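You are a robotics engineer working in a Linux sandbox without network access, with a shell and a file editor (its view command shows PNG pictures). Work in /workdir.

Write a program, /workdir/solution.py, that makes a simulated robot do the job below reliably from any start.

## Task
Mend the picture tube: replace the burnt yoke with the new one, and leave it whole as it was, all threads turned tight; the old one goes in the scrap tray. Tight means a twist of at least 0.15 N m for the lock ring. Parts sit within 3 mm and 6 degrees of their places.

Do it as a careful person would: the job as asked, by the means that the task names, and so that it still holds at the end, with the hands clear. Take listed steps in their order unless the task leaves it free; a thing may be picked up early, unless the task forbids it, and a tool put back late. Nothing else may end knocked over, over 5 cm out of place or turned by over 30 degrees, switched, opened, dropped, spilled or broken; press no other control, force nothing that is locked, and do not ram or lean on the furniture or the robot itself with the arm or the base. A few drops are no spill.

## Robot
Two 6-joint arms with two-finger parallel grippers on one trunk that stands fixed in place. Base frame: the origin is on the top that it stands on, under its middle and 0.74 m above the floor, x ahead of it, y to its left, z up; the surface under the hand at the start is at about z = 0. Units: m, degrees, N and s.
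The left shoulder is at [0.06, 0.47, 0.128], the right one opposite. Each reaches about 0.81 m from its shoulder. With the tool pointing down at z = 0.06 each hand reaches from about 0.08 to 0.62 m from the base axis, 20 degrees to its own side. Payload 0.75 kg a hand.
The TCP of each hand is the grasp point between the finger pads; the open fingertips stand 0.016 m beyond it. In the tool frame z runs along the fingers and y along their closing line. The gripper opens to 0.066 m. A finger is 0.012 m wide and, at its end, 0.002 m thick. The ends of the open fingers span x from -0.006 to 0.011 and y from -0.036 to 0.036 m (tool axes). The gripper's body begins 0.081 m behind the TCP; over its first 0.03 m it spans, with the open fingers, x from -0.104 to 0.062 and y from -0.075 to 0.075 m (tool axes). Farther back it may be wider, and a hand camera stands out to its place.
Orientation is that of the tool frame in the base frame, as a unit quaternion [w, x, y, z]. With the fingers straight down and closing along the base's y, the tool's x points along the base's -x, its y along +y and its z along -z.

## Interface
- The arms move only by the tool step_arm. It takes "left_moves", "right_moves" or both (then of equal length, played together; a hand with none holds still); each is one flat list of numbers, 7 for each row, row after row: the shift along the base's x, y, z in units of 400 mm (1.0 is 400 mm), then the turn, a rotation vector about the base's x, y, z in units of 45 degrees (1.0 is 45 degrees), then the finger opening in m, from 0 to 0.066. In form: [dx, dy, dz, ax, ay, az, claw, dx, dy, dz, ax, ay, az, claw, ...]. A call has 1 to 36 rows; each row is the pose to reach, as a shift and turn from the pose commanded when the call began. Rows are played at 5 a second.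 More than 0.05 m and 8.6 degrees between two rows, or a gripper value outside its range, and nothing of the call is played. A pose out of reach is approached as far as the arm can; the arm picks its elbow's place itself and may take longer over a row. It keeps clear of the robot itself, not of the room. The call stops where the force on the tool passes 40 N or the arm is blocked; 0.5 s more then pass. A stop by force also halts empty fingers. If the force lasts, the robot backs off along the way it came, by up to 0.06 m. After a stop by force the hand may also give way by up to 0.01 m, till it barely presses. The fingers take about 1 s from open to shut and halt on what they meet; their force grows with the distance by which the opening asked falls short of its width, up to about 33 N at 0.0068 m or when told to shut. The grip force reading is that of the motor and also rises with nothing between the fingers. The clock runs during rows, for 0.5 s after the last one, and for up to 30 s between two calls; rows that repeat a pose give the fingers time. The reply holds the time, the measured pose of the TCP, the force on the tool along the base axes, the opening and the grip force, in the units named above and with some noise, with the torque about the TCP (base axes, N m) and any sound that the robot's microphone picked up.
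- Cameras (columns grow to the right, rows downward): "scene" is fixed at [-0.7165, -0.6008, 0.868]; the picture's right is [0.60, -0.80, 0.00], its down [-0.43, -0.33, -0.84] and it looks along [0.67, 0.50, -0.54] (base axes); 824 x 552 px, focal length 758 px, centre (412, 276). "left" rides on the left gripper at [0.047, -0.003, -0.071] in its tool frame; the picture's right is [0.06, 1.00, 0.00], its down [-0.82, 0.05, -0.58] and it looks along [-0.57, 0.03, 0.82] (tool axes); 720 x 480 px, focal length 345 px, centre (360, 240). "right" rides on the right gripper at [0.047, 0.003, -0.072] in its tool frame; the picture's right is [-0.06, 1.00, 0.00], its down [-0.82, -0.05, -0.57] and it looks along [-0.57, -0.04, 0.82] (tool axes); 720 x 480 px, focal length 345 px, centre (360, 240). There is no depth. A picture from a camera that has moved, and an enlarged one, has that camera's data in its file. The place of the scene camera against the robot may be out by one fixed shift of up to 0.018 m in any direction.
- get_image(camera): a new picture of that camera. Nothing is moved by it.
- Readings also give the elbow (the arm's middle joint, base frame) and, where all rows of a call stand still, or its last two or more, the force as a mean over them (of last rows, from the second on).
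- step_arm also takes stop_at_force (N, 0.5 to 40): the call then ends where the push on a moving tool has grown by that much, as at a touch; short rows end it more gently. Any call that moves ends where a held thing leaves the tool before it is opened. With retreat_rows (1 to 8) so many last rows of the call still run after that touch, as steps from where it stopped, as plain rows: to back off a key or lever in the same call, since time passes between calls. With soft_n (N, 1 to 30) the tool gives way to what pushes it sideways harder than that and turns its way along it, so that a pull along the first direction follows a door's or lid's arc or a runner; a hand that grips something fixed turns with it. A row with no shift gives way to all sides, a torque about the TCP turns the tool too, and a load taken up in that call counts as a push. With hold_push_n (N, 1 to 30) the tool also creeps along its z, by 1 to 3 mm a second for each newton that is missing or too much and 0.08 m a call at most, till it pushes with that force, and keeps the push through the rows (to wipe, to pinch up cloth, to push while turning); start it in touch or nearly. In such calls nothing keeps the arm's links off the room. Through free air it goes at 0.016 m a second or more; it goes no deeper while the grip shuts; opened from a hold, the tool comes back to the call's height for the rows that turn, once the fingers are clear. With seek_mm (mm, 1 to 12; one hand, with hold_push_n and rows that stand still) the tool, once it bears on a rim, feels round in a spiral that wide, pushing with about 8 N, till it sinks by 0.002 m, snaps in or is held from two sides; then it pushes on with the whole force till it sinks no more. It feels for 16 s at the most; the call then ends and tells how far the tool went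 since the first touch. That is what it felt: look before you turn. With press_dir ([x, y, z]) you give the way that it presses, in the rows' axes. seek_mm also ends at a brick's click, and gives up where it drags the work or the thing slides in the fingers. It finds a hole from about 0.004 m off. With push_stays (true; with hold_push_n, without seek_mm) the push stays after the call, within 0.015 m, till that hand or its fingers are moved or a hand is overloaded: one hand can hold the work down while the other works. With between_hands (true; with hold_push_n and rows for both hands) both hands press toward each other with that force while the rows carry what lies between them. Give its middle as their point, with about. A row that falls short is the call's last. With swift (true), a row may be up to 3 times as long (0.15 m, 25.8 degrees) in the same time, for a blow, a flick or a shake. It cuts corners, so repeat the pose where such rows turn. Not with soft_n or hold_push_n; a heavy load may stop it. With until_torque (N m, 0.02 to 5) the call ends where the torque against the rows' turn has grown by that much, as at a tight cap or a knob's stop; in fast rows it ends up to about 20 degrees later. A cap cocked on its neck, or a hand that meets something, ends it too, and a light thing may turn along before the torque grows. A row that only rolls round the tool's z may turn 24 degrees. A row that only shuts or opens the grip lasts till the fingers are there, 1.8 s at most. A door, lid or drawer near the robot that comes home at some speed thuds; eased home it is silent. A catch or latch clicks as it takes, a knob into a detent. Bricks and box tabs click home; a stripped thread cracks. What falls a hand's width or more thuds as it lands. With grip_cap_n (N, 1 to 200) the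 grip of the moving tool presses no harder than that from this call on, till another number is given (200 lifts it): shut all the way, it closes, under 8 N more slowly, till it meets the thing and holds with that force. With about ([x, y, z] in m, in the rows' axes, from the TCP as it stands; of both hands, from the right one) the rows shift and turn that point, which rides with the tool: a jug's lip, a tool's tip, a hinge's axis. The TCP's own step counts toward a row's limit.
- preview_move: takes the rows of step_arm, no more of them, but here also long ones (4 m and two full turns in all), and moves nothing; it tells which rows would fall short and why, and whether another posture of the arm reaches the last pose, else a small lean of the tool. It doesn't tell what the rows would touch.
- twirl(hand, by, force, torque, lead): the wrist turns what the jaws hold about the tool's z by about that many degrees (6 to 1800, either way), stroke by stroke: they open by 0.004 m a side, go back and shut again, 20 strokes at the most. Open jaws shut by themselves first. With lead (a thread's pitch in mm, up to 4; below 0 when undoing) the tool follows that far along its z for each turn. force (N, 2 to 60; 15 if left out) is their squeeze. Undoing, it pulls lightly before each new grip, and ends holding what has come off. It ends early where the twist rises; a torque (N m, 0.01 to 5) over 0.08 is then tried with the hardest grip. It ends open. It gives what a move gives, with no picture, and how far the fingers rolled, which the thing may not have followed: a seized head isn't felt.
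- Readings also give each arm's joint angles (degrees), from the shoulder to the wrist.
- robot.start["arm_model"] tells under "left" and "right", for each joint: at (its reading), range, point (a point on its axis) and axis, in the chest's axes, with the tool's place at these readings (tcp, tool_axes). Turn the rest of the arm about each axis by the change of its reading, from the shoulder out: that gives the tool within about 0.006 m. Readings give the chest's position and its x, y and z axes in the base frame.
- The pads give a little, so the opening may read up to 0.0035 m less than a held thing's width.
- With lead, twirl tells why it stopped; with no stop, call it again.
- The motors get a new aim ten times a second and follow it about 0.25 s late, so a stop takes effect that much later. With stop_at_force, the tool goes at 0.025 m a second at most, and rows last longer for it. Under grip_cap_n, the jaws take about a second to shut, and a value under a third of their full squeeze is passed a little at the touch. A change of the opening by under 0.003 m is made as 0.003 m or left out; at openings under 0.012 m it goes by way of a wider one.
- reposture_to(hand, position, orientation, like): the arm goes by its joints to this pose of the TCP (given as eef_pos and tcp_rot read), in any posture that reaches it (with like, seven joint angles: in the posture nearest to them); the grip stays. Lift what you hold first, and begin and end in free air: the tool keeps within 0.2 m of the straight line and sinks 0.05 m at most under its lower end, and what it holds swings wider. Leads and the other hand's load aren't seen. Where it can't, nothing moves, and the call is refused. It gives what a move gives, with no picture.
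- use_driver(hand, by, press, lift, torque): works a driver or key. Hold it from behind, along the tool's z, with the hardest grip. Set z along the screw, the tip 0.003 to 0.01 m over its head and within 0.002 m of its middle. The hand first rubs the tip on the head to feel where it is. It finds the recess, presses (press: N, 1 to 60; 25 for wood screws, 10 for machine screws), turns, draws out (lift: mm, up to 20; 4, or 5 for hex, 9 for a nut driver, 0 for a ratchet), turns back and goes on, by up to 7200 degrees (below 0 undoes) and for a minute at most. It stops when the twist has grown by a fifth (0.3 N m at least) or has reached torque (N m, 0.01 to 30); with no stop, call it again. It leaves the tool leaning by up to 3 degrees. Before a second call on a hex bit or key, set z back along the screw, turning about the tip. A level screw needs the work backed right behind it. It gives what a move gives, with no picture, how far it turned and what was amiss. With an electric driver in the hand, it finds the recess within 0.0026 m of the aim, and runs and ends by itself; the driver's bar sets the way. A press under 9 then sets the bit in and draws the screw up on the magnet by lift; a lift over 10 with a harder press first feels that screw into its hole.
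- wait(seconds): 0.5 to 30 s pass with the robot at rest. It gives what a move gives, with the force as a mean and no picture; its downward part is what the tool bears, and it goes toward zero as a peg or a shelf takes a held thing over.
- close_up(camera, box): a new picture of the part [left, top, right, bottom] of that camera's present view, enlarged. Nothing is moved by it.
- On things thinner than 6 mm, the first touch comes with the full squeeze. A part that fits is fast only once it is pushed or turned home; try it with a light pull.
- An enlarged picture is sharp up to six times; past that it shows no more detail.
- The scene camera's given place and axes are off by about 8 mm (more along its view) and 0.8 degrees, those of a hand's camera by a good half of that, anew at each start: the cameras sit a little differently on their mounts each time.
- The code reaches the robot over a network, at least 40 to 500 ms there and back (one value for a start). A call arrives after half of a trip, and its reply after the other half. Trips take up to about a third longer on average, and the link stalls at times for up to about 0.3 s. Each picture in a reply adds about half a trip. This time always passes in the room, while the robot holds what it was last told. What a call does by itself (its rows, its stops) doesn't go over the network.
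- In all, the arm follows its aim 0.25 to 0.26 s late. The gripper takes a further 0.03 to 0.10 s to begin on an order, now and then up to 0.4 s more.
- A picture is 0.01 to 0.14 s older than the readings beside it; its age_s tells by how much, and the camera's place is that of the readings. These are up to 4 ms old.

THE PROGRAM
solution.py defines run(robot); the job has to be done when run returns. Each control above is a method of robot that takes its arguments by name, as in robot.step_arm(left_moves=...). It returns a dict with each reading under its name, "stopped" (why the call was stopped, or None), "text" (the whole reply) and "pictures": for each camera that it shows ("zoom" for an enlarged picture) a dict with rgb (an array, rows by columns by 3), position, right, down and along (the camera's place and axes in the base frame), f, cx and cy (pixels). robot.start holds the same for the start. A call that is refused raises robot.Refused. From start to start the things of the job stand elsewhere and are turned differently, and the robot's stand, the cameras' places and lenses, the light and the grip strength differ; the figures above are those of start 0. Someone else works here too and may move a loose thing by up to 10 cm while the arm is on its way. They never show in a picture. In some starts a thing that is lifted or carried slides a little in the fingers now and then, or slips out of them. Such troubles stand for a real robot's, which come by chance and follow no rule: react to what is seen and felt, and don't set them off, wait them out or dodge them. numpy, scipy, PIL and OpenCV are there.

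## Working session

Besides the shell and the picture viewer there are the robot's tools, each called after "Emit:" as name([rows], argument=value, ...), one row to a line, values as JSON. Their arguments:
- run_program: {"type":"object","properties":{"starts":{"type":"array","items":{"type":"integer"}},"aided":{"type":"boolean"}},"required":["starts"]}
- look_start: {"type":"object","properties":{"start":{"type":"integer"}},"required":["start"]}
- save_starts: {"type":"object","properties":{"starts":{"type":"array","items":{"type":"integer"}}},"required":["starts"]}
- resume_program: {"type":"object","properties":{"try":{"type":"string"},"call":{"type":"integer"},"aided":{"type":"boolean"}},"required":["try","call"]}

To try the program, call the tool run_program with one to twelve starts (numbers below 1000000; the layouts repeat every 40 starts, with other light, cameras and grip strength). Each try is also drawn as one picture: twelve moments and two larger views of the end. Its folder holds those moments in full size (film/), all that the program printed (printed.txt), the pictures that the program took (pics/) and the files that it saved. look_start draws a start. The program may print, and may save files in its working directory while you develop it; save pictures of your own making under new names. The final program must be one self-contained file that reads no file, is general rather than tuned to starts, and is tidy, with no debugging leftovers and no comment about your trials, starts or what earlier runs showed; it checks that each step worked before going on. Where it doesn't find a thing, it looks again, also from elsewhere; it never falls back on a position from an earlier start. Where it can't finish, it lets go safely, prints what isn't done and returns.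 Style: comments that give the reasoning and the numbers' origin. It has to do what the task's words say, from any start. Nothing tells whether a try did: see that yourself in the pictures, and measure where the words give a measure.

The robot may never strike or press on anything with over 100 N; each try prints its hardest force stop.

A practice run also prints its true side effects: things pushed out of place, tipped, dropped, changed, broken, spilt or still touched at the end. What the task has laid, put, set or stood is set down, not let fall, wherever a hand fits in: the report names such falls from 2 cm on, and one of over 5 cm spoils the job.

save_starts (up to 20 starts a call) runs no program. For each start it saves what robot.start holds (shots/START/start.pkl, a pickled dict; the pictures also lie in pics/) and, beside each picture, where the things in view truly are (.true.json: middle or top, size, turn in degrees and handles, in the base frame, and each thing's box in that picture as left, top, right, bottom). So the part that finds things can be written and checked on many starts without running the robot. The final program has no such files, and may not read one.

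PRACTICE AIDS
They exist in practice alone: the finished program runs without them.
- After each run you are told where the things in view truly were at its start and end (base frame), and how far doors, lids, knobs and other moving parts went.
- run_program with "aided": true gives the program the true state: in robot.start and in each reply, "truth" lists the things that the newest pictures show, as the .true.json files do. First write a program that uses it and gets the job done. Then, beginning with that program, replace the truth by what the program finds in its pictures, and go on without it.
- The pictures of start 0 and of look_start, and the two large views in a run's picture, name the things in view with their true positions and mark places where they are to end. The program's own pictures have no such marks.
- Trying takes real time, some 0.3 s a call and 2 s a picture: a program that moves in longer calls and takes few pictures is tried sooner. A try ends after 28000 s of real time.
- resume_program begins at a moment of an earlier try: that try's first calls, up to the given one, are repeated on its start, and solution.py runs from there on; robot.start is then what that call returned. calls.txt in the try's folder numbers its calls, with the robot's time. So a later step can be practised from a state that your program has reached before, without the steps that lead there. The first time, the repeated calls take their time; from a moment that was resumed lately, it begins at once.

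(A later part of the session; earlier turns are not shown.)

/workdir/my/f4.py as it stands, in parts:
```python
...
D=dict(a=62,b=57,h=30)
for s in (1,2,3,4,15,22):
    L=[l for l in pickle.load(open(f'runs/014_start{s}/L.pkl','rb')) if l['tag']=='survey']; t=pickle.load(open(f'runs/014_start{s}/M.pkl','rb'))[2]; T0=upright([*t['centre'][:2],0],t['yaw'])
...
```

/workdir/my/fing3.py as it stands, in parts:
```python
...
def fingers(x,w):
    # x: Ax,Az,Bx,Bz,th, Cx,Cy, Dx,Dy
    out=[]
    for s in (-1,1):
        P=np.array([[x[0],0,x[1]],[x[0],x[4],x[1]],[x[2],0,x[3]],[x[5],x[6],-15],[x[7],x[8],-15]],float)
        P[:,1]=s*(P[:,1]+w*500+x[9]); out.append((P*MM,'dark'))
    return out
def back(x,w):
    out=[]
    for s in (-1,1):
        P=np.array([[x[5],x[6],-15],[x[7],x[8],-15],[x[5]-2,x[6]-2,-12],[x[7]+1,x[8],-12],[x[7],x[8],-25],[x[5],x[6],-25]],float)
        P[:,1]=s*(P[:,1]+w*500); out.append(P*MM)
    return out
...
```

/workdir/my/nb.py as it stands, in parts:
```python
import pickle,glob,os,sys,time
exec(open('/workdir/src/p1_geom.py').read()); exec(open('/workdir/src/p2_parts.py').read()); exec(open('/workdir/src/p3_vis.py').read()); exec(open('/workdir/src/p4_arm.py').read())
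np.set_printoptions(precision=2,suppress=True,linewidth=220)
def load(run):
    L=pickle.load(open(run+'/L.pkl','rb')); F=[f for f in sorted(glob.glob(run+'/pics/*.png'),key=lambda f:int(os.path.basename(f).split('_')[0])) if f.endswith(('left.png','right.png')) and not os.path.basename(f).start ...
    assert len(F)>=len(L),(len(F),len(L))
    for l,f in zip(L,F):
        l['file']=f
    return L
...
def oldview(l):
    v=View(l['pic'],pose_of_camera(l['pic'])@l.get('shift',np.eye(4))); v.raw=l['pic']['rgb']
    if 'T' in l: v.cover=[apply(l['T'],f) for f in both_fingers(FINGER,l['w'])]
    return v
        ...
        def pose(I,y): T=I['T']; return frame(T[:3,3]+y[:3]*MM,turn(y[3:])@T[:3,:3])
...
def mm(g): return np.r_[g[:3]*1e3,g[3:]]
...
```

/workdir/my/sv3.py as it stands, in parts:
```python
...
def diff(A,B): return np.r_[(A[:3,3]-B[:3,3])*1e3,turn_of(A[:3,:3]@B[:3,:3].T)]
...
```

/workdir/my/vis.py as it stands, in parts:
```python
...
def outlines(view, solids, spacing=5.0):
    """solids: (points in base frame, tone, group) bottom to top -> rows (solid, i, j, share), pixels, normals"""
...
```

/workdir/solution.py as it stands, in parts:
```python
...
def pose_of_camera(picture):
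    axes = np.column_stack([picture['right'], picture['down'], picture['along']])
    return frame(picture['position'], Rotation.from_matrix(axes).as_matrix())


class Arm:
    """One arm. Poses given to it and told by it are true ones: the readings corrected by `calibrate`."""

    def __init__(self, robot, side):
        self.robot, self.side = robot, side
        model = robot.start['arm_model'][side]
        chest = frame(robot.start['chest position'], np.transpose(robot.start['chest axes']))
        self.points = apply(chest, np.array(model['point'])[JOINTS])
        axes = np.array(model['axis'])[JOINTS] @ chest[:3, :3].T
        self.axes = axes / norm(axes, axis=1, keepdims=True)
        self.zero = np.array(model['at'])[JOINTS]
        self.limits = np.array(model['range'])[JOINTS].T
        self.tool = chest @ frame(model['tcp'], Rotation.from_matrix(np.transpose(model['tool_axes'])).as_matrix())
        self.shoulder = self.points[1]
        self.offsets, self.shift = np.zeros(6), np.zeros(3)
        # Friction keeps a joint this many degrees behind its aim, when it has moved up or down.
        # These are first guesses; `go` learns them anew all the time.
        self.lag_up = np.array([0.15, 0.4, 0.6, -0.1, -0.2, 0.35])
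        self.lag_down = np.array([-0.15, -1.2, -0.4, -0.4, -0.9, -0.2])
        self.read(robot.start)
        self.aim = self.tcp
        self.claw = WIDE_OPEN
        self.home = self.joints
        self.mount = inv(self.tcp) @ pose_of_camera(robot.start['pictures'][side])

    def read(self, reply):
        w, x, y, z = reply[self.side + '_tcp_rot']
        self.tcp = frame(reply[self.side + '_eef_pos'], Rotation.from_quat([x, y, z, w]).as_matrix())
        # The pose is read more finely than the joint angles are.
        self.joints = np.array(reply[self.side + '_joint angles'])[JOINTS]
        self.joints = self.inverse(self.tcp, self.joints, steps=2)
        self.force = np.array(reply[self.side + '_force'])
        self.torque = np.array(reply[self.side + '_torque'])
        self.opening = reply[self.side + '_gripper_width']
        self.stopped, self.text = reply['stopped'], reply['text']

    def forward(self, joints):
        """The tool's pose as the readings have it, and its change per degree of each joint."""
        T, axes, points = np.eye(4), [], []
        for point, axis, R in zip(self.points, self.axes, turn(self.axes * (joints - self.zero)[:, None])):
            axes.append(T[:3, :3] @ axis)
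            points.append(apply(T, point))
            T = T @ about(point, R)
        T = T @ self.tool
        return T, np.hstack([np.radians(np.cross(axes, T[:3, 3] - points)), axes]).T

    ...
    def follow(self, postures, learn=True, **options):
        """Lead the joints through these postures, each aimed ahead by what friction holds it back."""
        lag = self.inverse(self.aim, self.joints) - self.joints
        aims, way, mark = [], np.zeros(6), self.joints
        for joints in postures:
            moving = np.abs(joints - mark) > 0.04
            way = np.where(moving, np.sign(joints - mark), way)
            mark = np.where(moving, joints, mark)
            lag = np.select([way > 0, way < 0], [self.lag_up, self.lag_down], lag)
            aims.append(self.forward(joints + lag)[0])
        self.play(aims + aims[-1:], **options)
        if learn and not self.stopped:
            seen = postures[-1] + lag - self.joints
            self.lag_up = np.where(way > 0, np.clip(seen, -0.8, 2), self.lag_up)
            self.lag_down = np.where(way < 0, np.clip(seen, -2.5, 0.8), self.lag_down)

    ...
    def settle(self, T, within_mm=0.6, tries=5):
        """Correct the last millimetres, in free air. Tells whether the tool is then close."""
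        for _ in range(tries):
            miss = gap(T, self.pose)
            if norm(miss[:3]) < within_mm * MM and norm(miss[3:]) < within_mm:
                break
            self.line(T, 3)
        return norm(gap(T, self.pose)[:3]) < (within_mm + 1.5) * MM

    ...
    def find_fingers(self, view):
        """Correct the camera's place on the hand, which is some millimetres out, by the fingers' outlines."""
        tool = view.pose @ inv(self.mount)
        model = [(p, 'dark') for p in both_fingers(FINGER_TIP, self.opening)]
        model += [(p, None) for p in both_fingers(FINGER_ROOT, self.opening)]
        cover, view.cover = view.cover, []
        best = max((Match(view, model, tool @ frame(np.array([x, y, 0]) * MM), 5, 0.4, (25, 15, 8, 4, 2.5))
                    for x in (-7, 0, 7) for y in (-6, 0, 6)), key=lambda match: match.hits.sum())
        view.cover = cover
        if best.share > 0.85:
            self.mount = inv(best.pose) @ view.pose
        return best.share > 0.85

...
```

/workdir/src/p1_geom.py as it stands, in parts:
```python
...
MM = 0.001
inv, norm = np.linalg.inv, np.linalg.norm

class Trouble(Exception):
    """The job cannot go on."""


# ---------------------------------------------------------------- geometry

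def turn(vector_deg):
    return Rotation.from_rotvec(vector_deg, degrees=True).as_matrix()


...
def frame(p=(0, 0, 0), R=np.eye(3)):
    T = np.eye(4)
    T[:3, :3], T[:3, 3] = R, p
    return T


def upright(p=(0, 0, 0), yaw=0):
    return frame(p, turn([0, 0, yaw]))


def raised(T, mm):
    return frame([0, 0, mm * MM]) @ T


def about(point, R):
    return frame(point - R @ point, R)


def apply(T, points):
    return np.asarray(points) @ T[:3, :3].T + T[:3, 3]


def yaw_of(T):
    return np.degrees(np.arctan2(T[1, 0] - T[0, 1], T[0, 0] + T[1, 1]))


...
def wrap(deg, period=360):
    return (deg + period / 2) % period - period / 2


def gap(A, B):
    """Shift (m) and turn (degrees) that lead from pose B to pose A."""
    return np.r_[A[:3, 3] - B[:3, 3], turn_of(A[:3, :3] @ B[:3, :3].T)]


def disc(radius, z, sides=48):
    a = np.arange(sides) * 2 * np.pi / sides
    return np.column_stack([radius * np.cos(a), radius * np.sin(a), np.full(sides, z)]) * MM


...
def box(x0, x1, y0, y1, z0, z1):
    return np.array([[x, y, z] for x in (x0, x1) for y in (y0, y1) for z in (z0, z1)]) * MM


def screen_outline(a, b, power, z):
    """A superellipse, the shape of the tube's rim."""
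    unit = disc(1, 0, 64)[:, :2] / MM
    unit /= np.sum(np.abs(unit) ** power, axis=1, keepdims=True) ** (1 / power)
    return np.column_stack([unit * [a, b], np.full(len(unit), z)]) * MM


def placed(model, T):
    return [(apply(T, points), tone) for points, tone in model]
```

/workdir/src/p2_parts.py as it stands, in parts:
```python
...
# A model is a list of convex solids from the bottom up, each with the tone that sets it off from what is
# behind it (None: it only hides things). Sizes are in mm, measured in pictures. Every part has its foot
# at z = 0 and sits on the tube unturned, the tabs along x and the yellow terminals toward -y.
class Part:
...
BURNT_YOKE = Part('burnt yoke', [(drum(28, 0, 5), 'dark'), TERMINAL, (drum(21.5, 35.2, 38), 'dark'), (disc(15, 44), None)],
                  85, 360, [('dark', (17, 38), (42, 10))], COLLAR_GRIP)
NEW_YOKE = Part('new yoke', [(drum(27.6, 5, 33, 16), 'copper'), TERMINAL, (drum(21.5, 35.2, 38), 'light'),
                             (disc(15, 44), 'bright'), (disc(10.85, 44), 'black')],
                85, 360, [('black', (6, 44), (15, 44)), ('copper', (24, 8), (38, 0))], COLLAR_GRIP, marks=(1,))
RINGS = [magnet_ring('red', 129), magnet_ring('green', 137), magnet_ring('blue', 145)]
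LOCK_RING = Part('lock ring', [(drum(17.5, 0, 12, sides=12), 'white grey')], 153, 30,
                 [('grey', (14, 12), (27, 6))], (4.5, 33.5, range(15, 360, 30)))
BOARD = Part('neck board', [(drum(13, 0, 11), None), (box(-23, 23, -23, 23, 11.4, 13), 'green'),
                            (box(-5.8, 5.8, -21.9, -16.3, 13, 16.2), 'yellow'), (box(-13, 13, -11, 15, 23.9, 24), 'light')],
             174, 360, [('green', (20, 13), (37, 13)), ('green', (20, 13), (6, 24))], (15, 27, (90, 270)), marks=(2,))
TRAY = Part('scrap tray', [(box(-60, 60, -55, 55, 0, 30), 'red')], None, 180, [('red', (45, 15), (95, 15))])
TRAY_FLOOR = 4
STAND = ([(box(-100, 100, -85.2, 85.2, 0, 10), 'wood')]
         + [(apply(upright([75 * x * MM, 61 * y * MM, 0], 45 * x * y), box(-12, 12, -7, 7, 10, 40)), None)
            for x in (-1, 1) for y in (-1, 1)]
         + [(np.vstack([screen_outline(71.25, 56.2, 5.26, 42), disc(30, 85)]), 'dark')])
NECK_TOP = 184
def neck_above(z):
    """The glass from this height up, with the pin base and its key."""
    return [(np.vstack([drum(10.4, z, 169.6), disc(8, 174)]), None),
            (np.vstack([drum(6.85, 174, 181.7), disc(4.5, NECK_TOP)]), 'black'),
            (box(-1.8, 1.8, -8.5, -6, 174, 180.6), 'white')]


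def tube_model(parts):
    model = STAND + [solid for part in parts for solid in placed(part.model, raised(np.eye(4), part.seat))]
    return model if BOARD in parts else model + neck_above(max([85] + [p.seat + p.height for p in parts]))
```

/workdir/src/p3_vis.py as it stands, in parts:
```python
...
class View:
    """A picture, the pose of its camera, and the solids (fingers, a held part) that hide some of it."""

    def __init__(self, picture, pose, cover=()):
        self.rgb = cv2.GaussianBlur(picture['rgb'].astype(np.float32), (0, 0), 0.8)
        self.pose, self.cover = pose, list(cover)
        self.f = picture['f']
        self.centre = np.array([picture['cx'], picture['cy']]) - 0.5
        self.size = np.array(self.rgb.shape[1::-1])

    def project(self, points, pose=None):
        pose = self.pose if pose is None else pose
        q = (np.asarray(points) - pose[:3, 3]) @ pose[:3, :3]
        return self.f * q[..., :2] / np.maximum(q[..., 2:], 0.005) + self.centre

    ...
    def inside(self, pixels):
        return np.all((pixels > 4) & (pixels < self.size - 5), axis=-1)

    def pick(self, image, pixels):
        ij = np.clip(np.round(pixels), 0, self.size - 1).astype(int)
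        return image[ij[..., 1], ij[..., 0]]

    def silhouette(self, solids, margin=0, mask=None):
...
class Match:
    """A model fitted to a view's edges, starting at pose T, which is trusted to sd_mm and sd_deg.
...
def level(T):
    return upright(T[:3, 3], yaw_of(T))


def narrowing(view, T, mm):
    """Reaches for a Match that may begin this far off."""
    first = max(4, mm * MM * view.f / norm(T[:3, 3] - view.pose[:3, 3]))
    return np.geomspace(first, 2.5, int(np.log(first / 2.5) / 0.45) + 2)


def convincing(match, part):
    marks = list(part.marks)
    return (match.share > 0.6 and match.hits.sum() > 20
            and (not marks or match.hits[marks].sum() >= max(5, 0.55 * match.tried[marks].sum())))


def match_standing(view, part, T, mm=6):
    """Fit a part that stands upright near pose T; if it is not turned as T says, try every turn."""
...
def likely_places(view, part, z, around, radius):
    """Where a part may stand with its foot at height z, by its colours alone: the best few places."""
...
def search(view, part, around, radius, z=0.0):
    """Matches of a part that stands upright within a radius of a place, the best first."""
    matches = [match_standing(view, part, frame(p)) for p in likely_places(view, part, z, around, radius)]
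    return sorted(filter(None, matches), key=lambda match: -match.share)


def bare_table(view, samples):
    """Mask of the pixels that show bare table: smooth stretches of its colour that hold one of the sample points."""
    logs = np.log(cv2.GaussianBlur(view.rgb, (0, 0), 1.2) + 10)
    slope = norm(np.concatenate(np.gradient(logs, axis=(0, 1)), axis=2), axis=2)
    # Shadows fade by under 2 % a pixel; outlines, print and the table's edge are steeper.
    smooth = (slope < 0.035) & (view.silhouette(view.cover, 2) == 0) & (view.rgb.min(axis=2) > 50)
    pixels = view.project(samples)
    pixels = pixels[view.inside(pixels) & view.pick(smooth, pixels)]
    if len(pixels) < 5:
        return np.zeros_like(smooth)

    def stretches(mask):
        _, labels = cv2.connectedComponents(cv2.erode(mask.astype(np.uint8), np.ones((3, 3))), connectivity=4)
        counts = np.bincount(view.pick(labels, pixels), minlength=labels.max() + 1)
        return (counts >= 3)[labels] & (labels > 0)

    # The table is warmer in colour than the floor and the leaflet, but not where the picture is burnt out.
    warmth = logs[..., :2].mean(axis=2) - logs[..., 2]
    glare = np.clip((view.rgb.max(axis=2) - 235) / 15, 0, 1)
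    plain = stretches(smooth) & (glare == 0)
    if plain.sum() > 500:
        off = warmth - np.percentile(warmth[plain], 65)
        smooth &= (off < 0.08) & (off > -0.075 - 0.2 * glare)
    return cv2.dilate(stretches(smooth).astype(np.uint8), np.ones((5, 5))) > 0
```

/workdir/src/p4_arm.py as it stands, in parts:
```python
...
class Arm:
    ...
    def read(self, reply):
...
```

View /workdir/my/a.png

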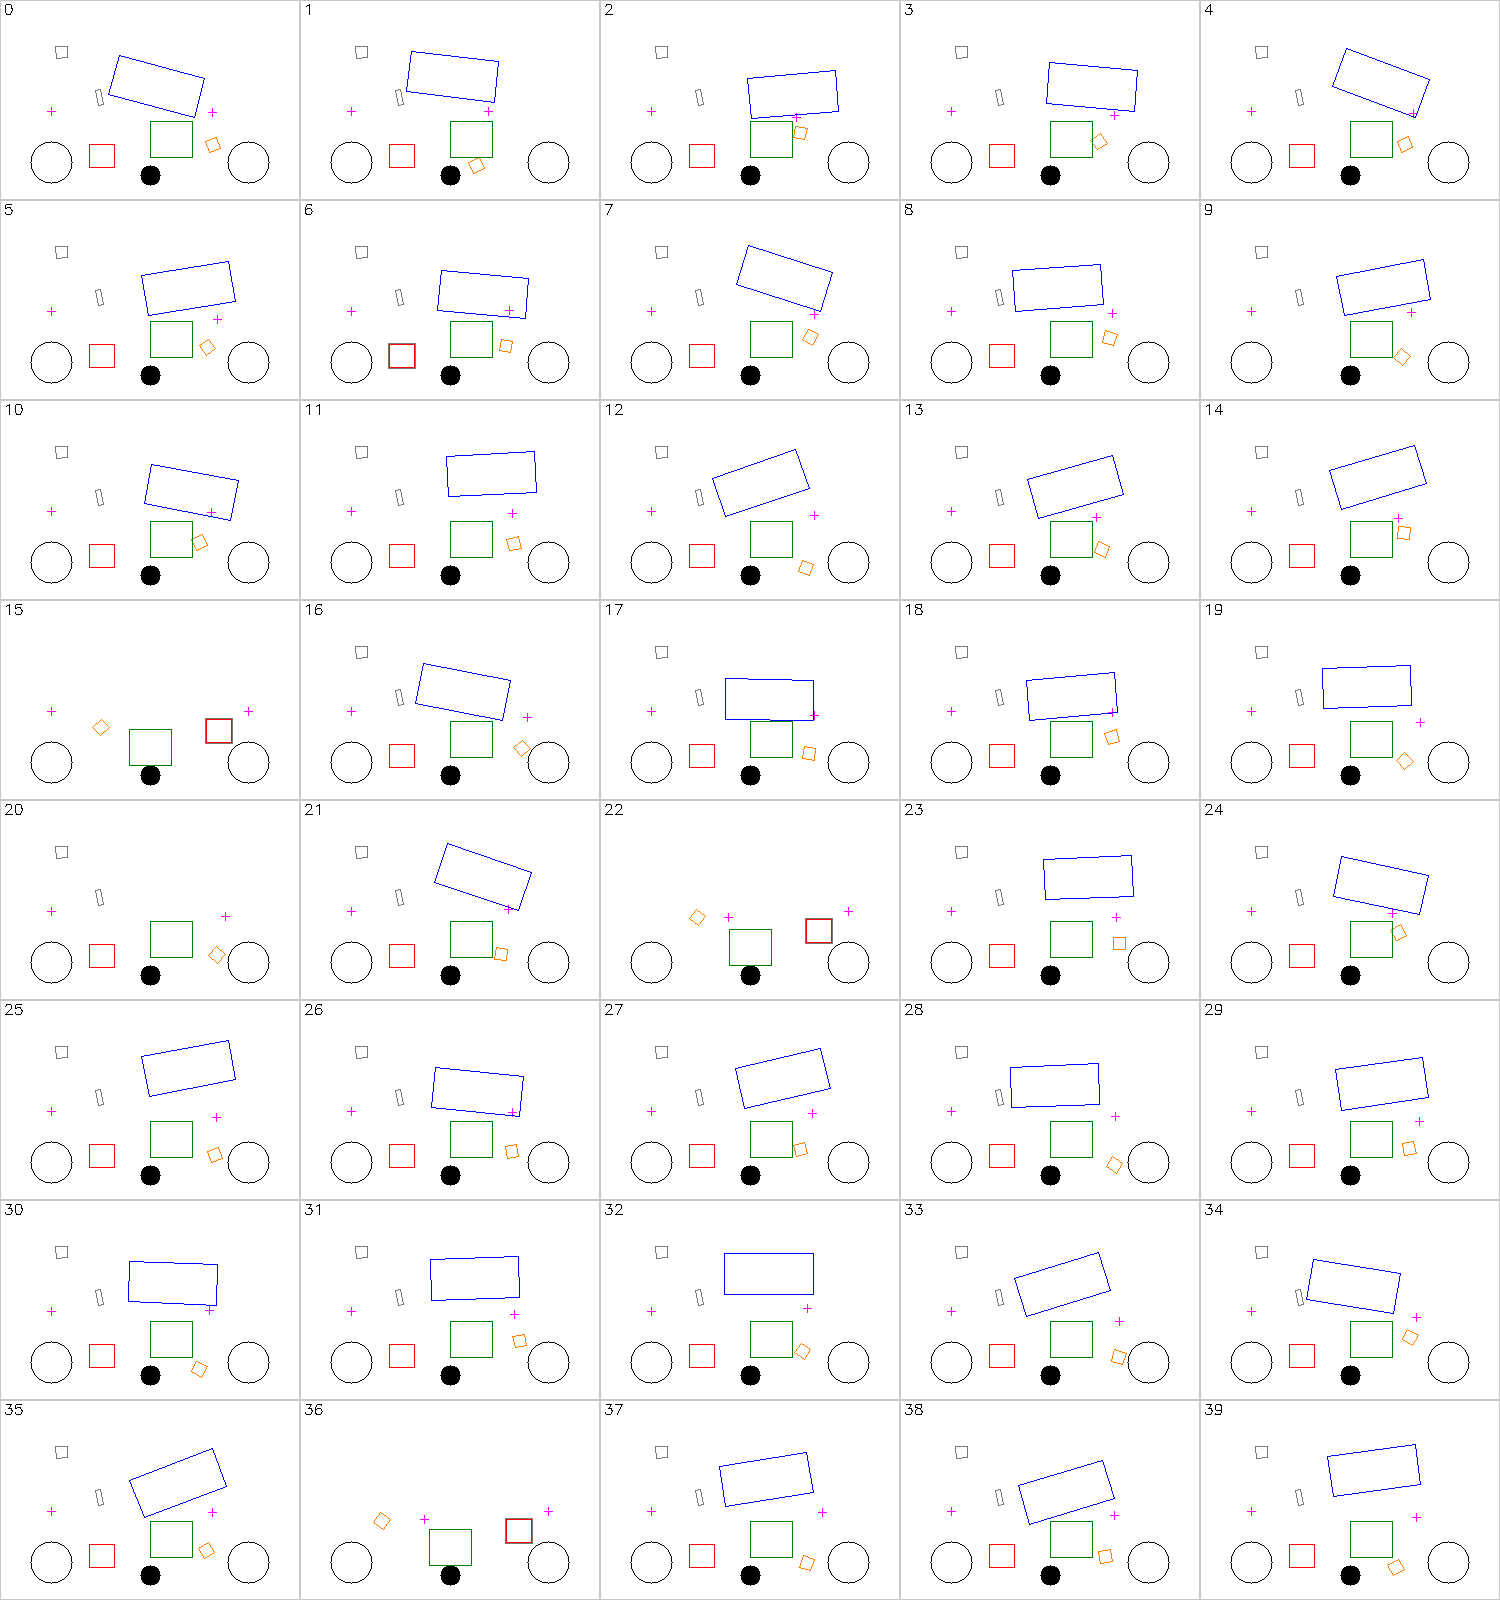

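```bash
cd /workdir; python3 - <<'E'
import re
p=open('src/p1_geom.py').read()
p=p.replace('''class Trouble(Exception):
    """The job cannot go on."""
''','''class Trouble(Exception):
    """The job cannot go on."""


class Mishap(Trouble):
    """A step went wrong in a way that a fresh look and a new try can mend."""
''')
p=p.replace('''def yaw_of(T):''','''def at_height(T, z):
    return frame([T[0, 3], T[1, 3], z], T[:3, :3])


def toward(deg):
    return np.array([np.cos(np.radians(deg)), np.sin(np.radians(deg)), 0])


def yaw_of(T):''')
open('src/p1_geom.py','w').write(p)

p=open('src/p2_parts.py').read()
p=p.replace("box(-60, 60, -55, 55, 0, 30)","box(-64.3, 64.3, -57.6, 57.6, 0, 30)")
p+='''

OLD_STACK = [BURNT_YOKE, *RINGS, LOCK_RING, BOARD]
NEW_STACK = [NEW_YOKE, *RINGS, LOCK_RING, BOARD]
TUBE = Part('picture tube', tube_model(OLD_STACK), None, 360, [('dark', (45, 55), (135, 0)), ('wood', (84, 10), (135, 0))],
            marks=[k for k, (_, tone) in enumerate(tube_model(OLD_STACK)) if tone == 'yellow'])
'''
open('src/p2_parts.py','w').write(p)
E
cat > my/g2.py <<'E'
exec(open('/workdir/my/nb.py').read())
def find_tube(view,around):
    best=None
    for p in likely_places(view,TUBE,0,around,0.6)[:2]:
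        ms=[Match(view,TUBE.model,upright(p,yaw),15,(3,3,10),narrowing(view,frame(p),25)) for yaw in range(0,360,20)]
        m=max(ms,key=lambda m:m.hits.sum()*m.share)
        if best is None or m.hits.sum()*m.share>best.hits.sum()*best.share: best=m
    return best
for s in (1,3,15,22):
    L=[l for l in pickle.load(open(f'runs/014_start{s}/L.pkl','rb')) if l['tag']=='survey']; t=pickle.load(open(f'runs/014_start{s}/M.pkl','rb'))[2]; T0=upright([*t['centre'][:2],0],t['yaw'])
    for i,l in enumerate(L):
        v=oldview(l)
        if v.pose[2,3]<.38: continue
        t0=time.time(); m=find_tube(v,v.pose[:3,3])
        print(s,i,l['side'],v.pose[:3,3],v.project(T0[:3,3]).round(),None if m is None else ('%.2f'%m.share,m.hits.sum(),m.hits[TUBE.marks],m.tried[TUBE.marks],mm(gap(m.pose,T0)).round()),'%.1f'%(time.time()-t0))
E
python3 my/g2.py | tr -s ' ' | sed 's/array//g;s/np.int64//'
```

```text
1 0 right [ 0.16 -0.22 0.39] [355. 140.] ('0.46', (144), ([ 0, 14]), ([ 4, 28]), ([ 4., -27., -1., 2., -1., 1.])) 4.8
1 9 right [ 0.32 -0.29 0.4 ] [359. 220.] ('0.85', (252), ([2, 8]), ([2, 8]), ([-1., -7., -0., -1., 0., -0.])) 4.0
1 12 right [ 0.16 -0.22 0.39] [354. 136.] ('0.48', (147), ([ 0, 13]), ([ 4, 28]), ([ 4., -26., -1., 3., -1., 1.])) 4.1
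1 13 left [0.2 0.3 0.38] [350. 312.] ('0.86', (254), ([10, 12]), ([10, 13]), ([-26., 1., 3., -2., -0., -4.])) 4.9
3 0 right [ 0.17 -0.23 0.41] [364. 137.] ('0.43', (134), ([0, 6]), ([ 5, 25]), ([ -27., -11., -1., -3., 9., -178.])) 4.4
3 8 right [ 0.2 -0.45 0.38] [370. 286.] ('0.89', (264), ([10, 11]), ([10, 13]), ([-31., 16., 15., 3., 4., 2.])) 5.3
3 9 right [ 0.33 -0.29 0.41] [364. 217.] ('0.84', (237), ([1, 6]), ([1, 6]), ([-31., 1., 12., 2., 4., 2.])) 4.5
3 12 right [ 0.17 -0.22 0.4 ] [362. 134.] ('0.38', (112), ([0, 5]), ([ 6, 27]), ([ -26., -37., -0., -4., 1., -178.])) 6.8
15 0 right [ 0.12 -0.13 0.4 ] [360. 134.] ('0.49', (160), ([2, 0]), ([10, 25]), ([ -4., 12., 1., -2., -7., 180.])) 6.8
15 9 right [ 0.32 -0.3 0.4 ] [367. 277.] ('0.79', (224), ([15, 12]), ([16, 15]), ([ 4., 11., 4., 1., -1., -0.])) 6.4
15 12 right [ 0.07 -0.16 0.42] [498. 91.] ('0.38', (129), ([0, 1]), ([ 8, 16]), ([-4., 13., 1., 3., 2., -0.])) 5.4
15 13 left [0.13 0.12 0.39] [355. 125.] ('0.92', (287), ([14, 25]), ([14, 26]), ([-5., 28., -4., 3., 2., 3.])) 5.0
15 22 left [0.32 0.29 0.39] [350. 273.] ('0.38', (113), ([9, 0]), ([17, 17]), ([-24., 14., 2., 1., 2., 94.])) 4.3
15 25 left [0.07 0.15 0.41] [217. 82.] ('0.33', (92), ([0, 9]), ([ 6, 28]), ([-3., 33., -7., -3., -2., 1.])) 4.2
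22 0 right [ 0.12 -0.13 0.4 ] [362. 135.] ('0.42', (130), ([ 0, 11]), ([ 7, 27]), ([-20., -35., 0., -0., 2., 4.])) 4.0
22 9 right [ 0.32 -0.29 0.4 ] [368. 274.] ('0.82', (238), ([14, 13]), ([16, 16]), ([-31., -1., 15., 2., 2., 3.])) 4.9
22 12 right [ 0.07 -0.16 0.42] [500. 90.] ('0.19', (55), ([0, 0]), ([0, 9]), ([ 70., -301., 23., -2., 1., -86.])) 4.2
22 13 left [0.13 0.12 0.39] [361. 137.] ('0.39', (128), ([ 0, 12]), ([ 5, 28]), ([13., 21., -3., -2., -2., -1.])) 4.5
22 22 left [0.32 0.29 0.4 ] [355. 276.] ('0.84', (239), ([15, 12]), ([17, 15]), ([ 6., 10., -8., 0., -1., -1.])) 4.3
22 25 left [0.07 0.16 0.42] [214. 83.] ('0.44', (128), ([2, 0]), ([10, 1]), ([15., 0., -7., -3., -2., -1.])) 2.5
```

```bash
cd /workdir; python3 - <<'E'
p=open('my/g2.py').read()
a=p.index('def find_tube'); b=p.index('for s in')
p=p[:a]+'''def best(ms): return max(ms,key=lambda m:m.hits.sum()*m.share,default=None)
def find_tube(view,around):
    stand=best(Match(view,STAND,upright(p,yaw),25,(3,3,15),narrowing(view,frame(p),45)) for p in likely_places(view,TUBE,0,around,0.6)[:2] for yaw in range(0,180,30))
    if stand is None: return None
    return best(Match(view,TUBE.model,stand.pose@upright(yaw=yaw),8,3,narrowing(view,stand.pose,mm)) for yaw in (0,90,180,270) for mm in (8,20))
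'''+p[b:]
p=p.replace("(1,3,15,22)","(1,2,3,4,15,22)")
open('my/g2.py','w').write(p)
E
python3 my/g2.py | tr -s ' ' | sed 's/array//g;s/np.int64//'
```

```text
1 0 right [ 0.16 -0.22 0.39] [355. 140.] ('0.95', (318), ([15, 24]), ([15, 25]), ([ 4., -8., 2., -1., -0., 0.])) 1.4
1 9 right [ 0.32 -0.29 0.4 ] [359. 220.] ('0.86', (254), ([1, 8]), ([2, 8]), ([-1., -7., 2., -0., 1., -0.])) 1.2
1 12 right [ 0.16 -0.22 0.39] [354. 136.] ('0.96', (329), ([14, 25]), ([14, 25]), ([ 4., -8., 1., -1., -0., 0.])) 1.5
1 13 left [0.2 0.3 0.38] [350. 312.] ('0.85', (252), ([10, 12]), ([10, 13]), ([-26., 1., 3., -2., 0., -4.])) 1.3
2 0 right [ 0.17 -0.22 0.39] [363. 134.] ('0.36', (117), ([0, 0]), ([ 0, 14]), ([ 17., -14., 16., 1., 1., -90.])) 1.5
2 9 right [ 0.32 -0.28 0.4 ] [364. 214.] ('0.81', (250), ([2, 6]), ([2, 7]), ([-0., 1., 3., 1., 0., 1.])) 1.6
2 12 right [ 0.17 -0.22 0.39] [362. 130.] ('0.92', (318), ([11, 24]), ([14, 26]), ([-1., 2., 3., 0., -0., 0.])) 1.5
3 0 right [ 0.17 -0.23 0.41] [364. 137.] ('0.96', (324), ([15, 24]), ([15, 24]), ([-28., -11., -1., -1., 4., 2.])) 1.4
3 8 right [ 0.2 -0.45 0.38] [370. 286.] ('0.89', (264), ([ 9, 12]), ([ 9, 13]), ([-31., 16., 16., 4., 4., 2.])) 1.3
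3 9 right [ 0.33 -0.29 0.41] [364. 217.] ('0.83', (237), ([1, 6]), ([1, 7]), ([-31., 1., 12., 2., 4., 2.])) 1.2
3 12 right [ 0.17 -0.22 0.4 ] [362. 134.] ('0.93', (317), ([13, 24]), ([13, 25]), ([-27., -12., -1., -1., 4., 2.])) 1.4
4 0 right [ 0.16 -0.22 0.4 ] [358. 130.] ('0.94', (308), ([14, 19]), ([14, 25]), ([ 26., -23., -4., -3., -3., 2.])) 1.5
4 9 right [ 0.32 -0.29 0.4 ] [364. 214.] ('0.84', (244), ([1, 6]), ([2, 7]), ([ 10., -34., -14., -4., -2., 2.])) 1.3
4 12 right [ 0.17 -0.21 0.4 ] [358. 130.] ('0.92', (300), ([10, 23]), ([13, 26]), ([ 26., -22., -4., -3., -3., 2.])) 1.7
15 0 right [ 0.12 -0.13 0.4 ] [360. 134.] ('0.89', (291), ([14, 20]), ([14, 24]), ([-4., 12., 3., 1., 0., 0.])) 1.5
15 9 right [ 0.32 -0.3 0.4 ] [367. 277.] ('0.80', (230), ([15, 11]), ([16, 15]), ([ 4., 11., 5., 2., -1., -0.])) 1.2
15 12 right [ 0.07 -0.16 0.42] [498. 91.] ('0.91', (318), ([12, 13]), ([12, 17]), ([-5., 13., 4., 2., 0., -0.])) 1.7
15 13 left [0.13 0.12 0.39] [355. 125.] ('0.93', (288), ([14, 25]), ([14, 26]), ([-5., 28., -4., 3., 2., 3.])) 1.4
15 22 left [0.32 0.29 0.39] [350. 273.] ('0.80', (237), ([14, 14]), ([16, 16]), ([-7., 3., 8., 0., 4., 3.])) 1.2
15 25 left [0.07 0.15 0.41] [217. 82.] ('0.96', (263), ([11, 0]), ([11, 0]), ([-1., 30., -8., 3., 2., 3.])) 1.4
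22 0 right [ 0.12 -0.13 0.4 ] [362. 135.] ('0.84', (278), ([11, 20]), ([11, 24]), ([-22., -3., 3., 0., 3., 4.])) 1.5
22 9 right [ 0.32 -0.29 0.4 ] [368. 274.] ('0.82', (241), ([15, 13]), ([17, 16]), ([-30., -2., 17., 3., 2., 3.])) 1.3
22 12 right [ 0.07 -0.16 0.42] [500. 90.] ('0.17', (52), ([1, 0]), ([25, 0]), ([ 70., -296., 34., 1., -1., 94.])) 1.4
22 13 left [0.13 0.12 0.39] [361. 137.] ('0.91', (308), ([12, 25]), ([12, 26]), ([12., -0., -0., -0., -2., -1.])) 1.7
22 22 left [0.32 0.29 0.4 ] [355. 276.] ('0.84', (239), ([15, 11]), ([17, 15]), ([ 6., 10., -8., 0., -1., -1.])) 1.7
22 25 left [0.07 0.16 0.42] [214. 83.] ('0.93', (285), ([11, 3]), ([11, 3]), ([13., 1., -1., 0., -2., -1.])) 1.2
```

```bash
cd /workdir; python3 - <<'E'
p=open('src/p3_vis.py').read()
p=p.replace('''def convincing(match, part):''','''def best_of(matches):
    return max(matches, key=lambda match: match.hits.sum() * match.share, default=None)


def convincing(match, part):''')
p=p.replace('''def bare_table(view, samples):''','''def search_tube(view):
    """Match the whole tube with a camera that may still be 6 degrees out: first its stand, then its turn."""
    places = likely_places(view, TUBE, 0, view.pose[:3, 3], 0.6)[:2]
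    stand = best_of(Match(view, STAND, upright(p, yaw), 25, (3, 3, 15), narrowing(view, frame(p), 45))
                    for p in places for yaw in range(0, 180, 30))
    match = stand and best_of(Match(view, TUBE.model, stand.pose @ upright(yaw=yaw), 8, 3, narrowing(view, stand.pose, mm))
                              for yaw in range(0, 360, 90) for mm in (8, 20))
    return match if match and match.share > 0.7 and convincing(match, TUBE) else None


def bare_table(view, samples):''')
p=p.replace('''    def __init__(self, picture, pose, cover=()):
        self.rgb = cv2.GaussianBlur(picture['rgb'].astype(np.float32), (0, 0), 0.8)
        self.pose, self.cover = pose, list(cover)
''','''    def __init__(self, picture, pose=None, cover=()):
        self.rgb = cv2.GaussianBlur(picture['rgb'].astype(np.float32), (0, 0), 0.8)
        self.pose, self.cover = pose, list(cover)
''')
p=p.replace('''    def project(self, points, pose=None):''','''    def behind(self, solids):
        """The same view with more in the way."""
        view = copy.copy(self)
        view.cover = self.cover + list(solids)
        return view

    def project(self, points, pose=None):''')
open('src/p3_vis.py','w').write(p)
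p=open('src/p1_geom.py').read()
p="import copy\n\n"+p
open('src/p1_geom.py','w').write(p)
E
cat > src/p4_arm.py <<'E'


# ---------------------------------------------------------------- the arms

DOWN = frame(R=np.diag([-1.0, 1.0, -1.0]))  # the tool with its fingers straight down, the camera looking along x
TIPS = 16                                   # mm by which the fingertips stand beyond the TCP
WIDE_OPEN = 0.066
TRAVEL_Z = 0.34                             # a yoke hanging from the fingers then clears the 0.27 m high leaflet
JOINTS = [0, 1, 3, 4, 5, 6]                 # the third of the seven listed joints does not move

# A finger, in mm from its inner face in the tool frame: the tip that stands out in the hand's picture,
# the part that adjoins it, and a generous hull of the whole.
FINGER_TIP = [[8.15, 0, 15.8], [8.15, 1.5, 15.8], [-1.8, 0, 15.8], [14.2, 15.1, -14.55], [-12.6, 2.9, -14.55]]
FINGER_ROOT = [[14.2, 15.1, -14.55], [-12.6, 2.9, -14.55], [12.2, 13, -11.5], [-11.6, 2.9, -11.5],
               [-12.6, 2.9, -25], [14.2, 15.1, -25]]
FINGER = [[8.2, 0, 16], [8.2, 2, 16], [-1.8, 0, 16], [17, 22, -30], [-22, 4, -45], [20, 3, -30],
          [20, 40, -50], [-20, 30, -50]]


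def both_fingers(shape, opening):
    return [(np.array(shape) * MM + [0, opening / 2, 0]) * [1, side, 1] for side in (-1, 1)]


def hand(p, heading):
    """The tool pointing down at p. The heading is the way that its camera looks."""
    return upright(p, heading) @ DOWN


def heading_of(T):
    return yaw_of(T @ DOWN)


class Arm:
    """One arm. Poses given to it and told by it are true ones: the readings corrected by `calibrate`."""

    def __init__(self, robot, side):
        self.robot, self.side = robot, side
        model = robot.start['arm_model'][side]
        chest = frame(robot.start['chest position'], np.transpose(robot.start['chest axes']))
        self.points = apply(chest, np.array(model['point'])[JOINTS])
        axes = np.array(model['axis'])[JOINTS] @ chest[:3, :3].T
        self.axes = axes / norm(axes, axis=1, keepdims=True)
        self.zero = np.array(model['at'])[JOINTS]
        self.limits = np.array(model['range'])[JOINTS].T
        self.tool = chest @ frame(model['tcp'], Rotation.from_matrix(np.transpose(model['tool_axes'])).as_matrix())
        self.offsets, self.shift, self.wobble = np.zeros(6), np.zeros(3), np.eye(4)
        # Friction and weight keep a joint this many degrees behind its aim, when it has moved up or down.
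        # These are measured at half reach; `follow` learns them anew all the time.
        self.lag_up = np.array([0.1, -0.1, 0.0, 0.3, 0.45, 0.2])
        self.lag_down = np.array([-0.2, -1.8, -0.8, -0.1, -0.25, -0.3])
        self.read(robot.start)
        self.aim, self.claw = self.tcp, WIDE_OPEN
        picture = robot.start['pictures'][side]
        axes = np.column_stack([picture['right'], picture['down'], picture['along']])
        self.mount = inv(self.tcp) @ frame(picture['position'], Rotation.from_matrix(axes).as_matrix())
        self.tube = None              # the tube's pose as this arm has it
        self.load = self.held = None  # the part in the fingers, and its pose in the tool frame

    def read(self, reply):
        w, x, y, z = reply[self.side + '_tcp_rot']
        self.tcp = frame(reply[self.side + '_eef_pos'], Rotation.from_quat([x, y, z, w]).as_matrix())
        # The pose is read more finely than the joint angles are.
        self.joints = self.inverse(self.tcp, np.array(reply[self.side + '_joint angles'])[JOINTS], steps=2)
        self.force = np.array(reply[self.side + '_force'])
        self.torque = np.array(reply[self.side + '_torque'])
        self.opening = reply[self.side + '_gripper_width']
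        self.stopped, self.text = reply['stopped'], reply['text']

    # -------- kinematics

    def forward(self, joints):
        """The tool's pose as the readings have it, and its change per degree of each joint."""
        T, axes, points = np.eye(4), [], []
        for point, axis, R in zip(self.points, self.axes, turn(self.axes * (joints - self.zero)[:, None])):
            axes.append(T[:3, :3] @ axis)
            points.append(apply(T, point))
            T = T @ about(point, R)
        T = T @ self.tool
        return T, np.hstack([np.radians(np.cross(axes, T[:3, 3] - points)), axes]).T

    def inverse(self, T, joints, steps=25):
        for _ in range(steps):
            now, J = self.forward(joints)
            step = np.linalg.lstsq(J, gap(T, now), rcond=1e-5)[0]
            joints = joints + step / max(1, np.abs(step[:5]).max() / 15)
            if np.abs(step).max() < 1e-3:
                break
        return joints

    def pose_at(self, joints):
        return frame(self.shift) @ self.forward(joints + self.offsets)[0]

    def joints_at(self, T, near):
        return self.inverse(frame(-self.shift) @ T, near + self.offsets) - self.offsets

    @property
    def pose(self):
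        return self.pose_at(self.joints)

    @property
    def shoulder(self):
        return self.points[1] + self.shift

    def polar(self, p):
        """Distance and direction of a place from the shoulder."""
        dx, dy = p[:2] - self.shoulder[:2]
        return np.hypot(dx, dy), np.degrees(np.arctan2(dy, dx))

    def around(self, radius, direction, z):
        return np.r_[(self.shoulder + radius * toward(direction))[:2], z]

    def ceiling(self, radius):
        """How high the tool can point down at this distance, with the elbow still bent by 18 degrees."""
        shoulder, elbow, wrist = self.points[[1, 2, 4]]
        span = np.cos(np.radians(9)) * (norm(elbow - shoulder) + norm(wrist - elbow))
        return self.shoulder[2] + np.sqrt(max(span ** 2 - radius ** 2, 0)) - norm(self.tool[:3, 3] - wrist)

    def roll_for(self, T):
        """The wrist's roll for a tool that points down."""
        return wrap(self.polar(T[:3, 3])[1] - heading_of(T) - self.offsets[5])

    def reaches(self, T):
        """The 10 degrees kept from the end of the wrist's roll leave room for corrections."""
        radius = self.polar(T[:3, 3])[0]
        return radius > 0.1 and T[2, 3] <= self.ceiling(radius) + 1e-6 and abs(self.roll_for(T)) < self.limits[1, 5] - 10

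    def aloft(self, T):
        """The pose above T in which to travel."""
        return at_height(T, min(TRAVEL_Z, self.ceiling(self.polar(T[:3, 3])[0])))

    # -------- moving

    def take_aim(self):
        """Rows count from the commanded pose, which no reading tells: command a known one."""
        self.aim = self.tcp
        x, y, z, w = Rotation.from_matrix(self.aim[:3, :3]).as_quat().tolist()
        self.read(self.robot.reposture_to(hand=self.side, position=self.aim[:3, 3].tolist(), orientation=[w, x, y, z],
                                          like=np.insert(self.joints, 2, 0).tolist()))

    def play(self, aims, **options):
        """Send commanded poses as rows, in as many calls as it takes, until done or stopped."""
        for first in range(0, len(aims), 36):
            rows = [np.r_[gap(T, self.aim) / [0.4, 0.4, 0.4, 45, 45, 45], self.claw] for T in aims[first:first + 36]]
            self.read(self.robot.step_arm(**{self.side + '_moves': np.ravel(rows).tolist()}, **options))
            self.aim = self.tcp if self.stopped else aims[first + len(rows) - 1]
            if self.load and not self.holds(self.load):
                raise Mishap(f'the {self.load.name} slipped out of the fingers')
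            if self.stopped:
                return

    def follow(self, postures, learn=True):
        """Lead the joints through these postures, each aimed ahead by what friction holds it back."""
        lag = self.inverse(self.aim, self.joints) - self.joints
        aims, way, mark = [], np.zeros(6), self.joints
        for joints in postures:
            moving = np.abs(joints - mark) > 0.07  # less than this is the readings' noise
            way = np.where(moving, np.sign(joints - mark), way)
            mark = np.where(moving, joints, mark)
            lag = np.select([way > 0, way < 0], [self.lag_up, self.lag_down], lag)
            aims.append(self.forward(joints + lag)[0])
        self.play(aims + aims[-1:])
        if self.stopped:
            raise Mishap(f'the {self.side} arm met something')
        miss = postures[-1] - self.joints
        log('      follow', len(postures), way.astype(int), 'miss', miss, 'lag', lag, 'F', self.force) if VERBOSE else 0  #DEV
        if learn:
            self.lag_up = np.clip(self.lag_up + 0.7 * miss * (way > 0), -1.5, 2)
            self.lag_down = np.clip(self.lag_down + 0.7 * miss * (way < 0), -3.5, 0.8)

    def line(self, T, step_mm=10, learn=True):
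        """Move in a straight line, by step_mm a row. Learn nothing of friction while touching things."""
        start = self.pose
        way = gap(T, start)
        rows = max(2, int(max(norm(way[:3]) / (step_mm * MM), norm(way[3:]) / 5)) + 1)
        postures = [self.joints]
        for share in np.arange(1, rows + 1) / rows:
            between = frame(start[:3, 3] + share * way[:3], turn(share * way[3:]) @ start[:3, :3])
            postures.append(self.joints_at(between, postures[-1]))
        self.follow(postures[1:], learn)

    def travel(self, T, over=True):
        """Go to T round the shoulder: straight up, across above everything and straight down, unless `over` is off."""
        if not self.reaches(T):
            raise Mishap(f'the {self.side} arm does not reach the place')
        start, goal = (np.r_[self.polar(P[:3, 3]), P[2, 3]] for P in (self.pose, T))
        across = np.linspace(start, goal, 12)
        if over:
            across[:, 2] = [min(TRAVEL_Z, self.ceiling(radius)) for radius in across[:, 0]]
        places = np.vstack([np.linspace(start, across[0], 8)[1:], across[1:], np.linspace(across[-1], goal, 8)[1:]])
        # The wrist rolls only up there, and never the way across its end.
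        rolls = np.interp(np.arange(len(places)), [6, 17], [self.joints[5], self.roll_for(T)])
        path = [self.joints]
        for place, roll in zip(places, rolls):
            path.append(self.joints_at(hand(self.around(*place), place[1] - roll - self.offsets[5]), path[-1]))
        path = np.array(path + [self.joints_at(T, path[-1])])
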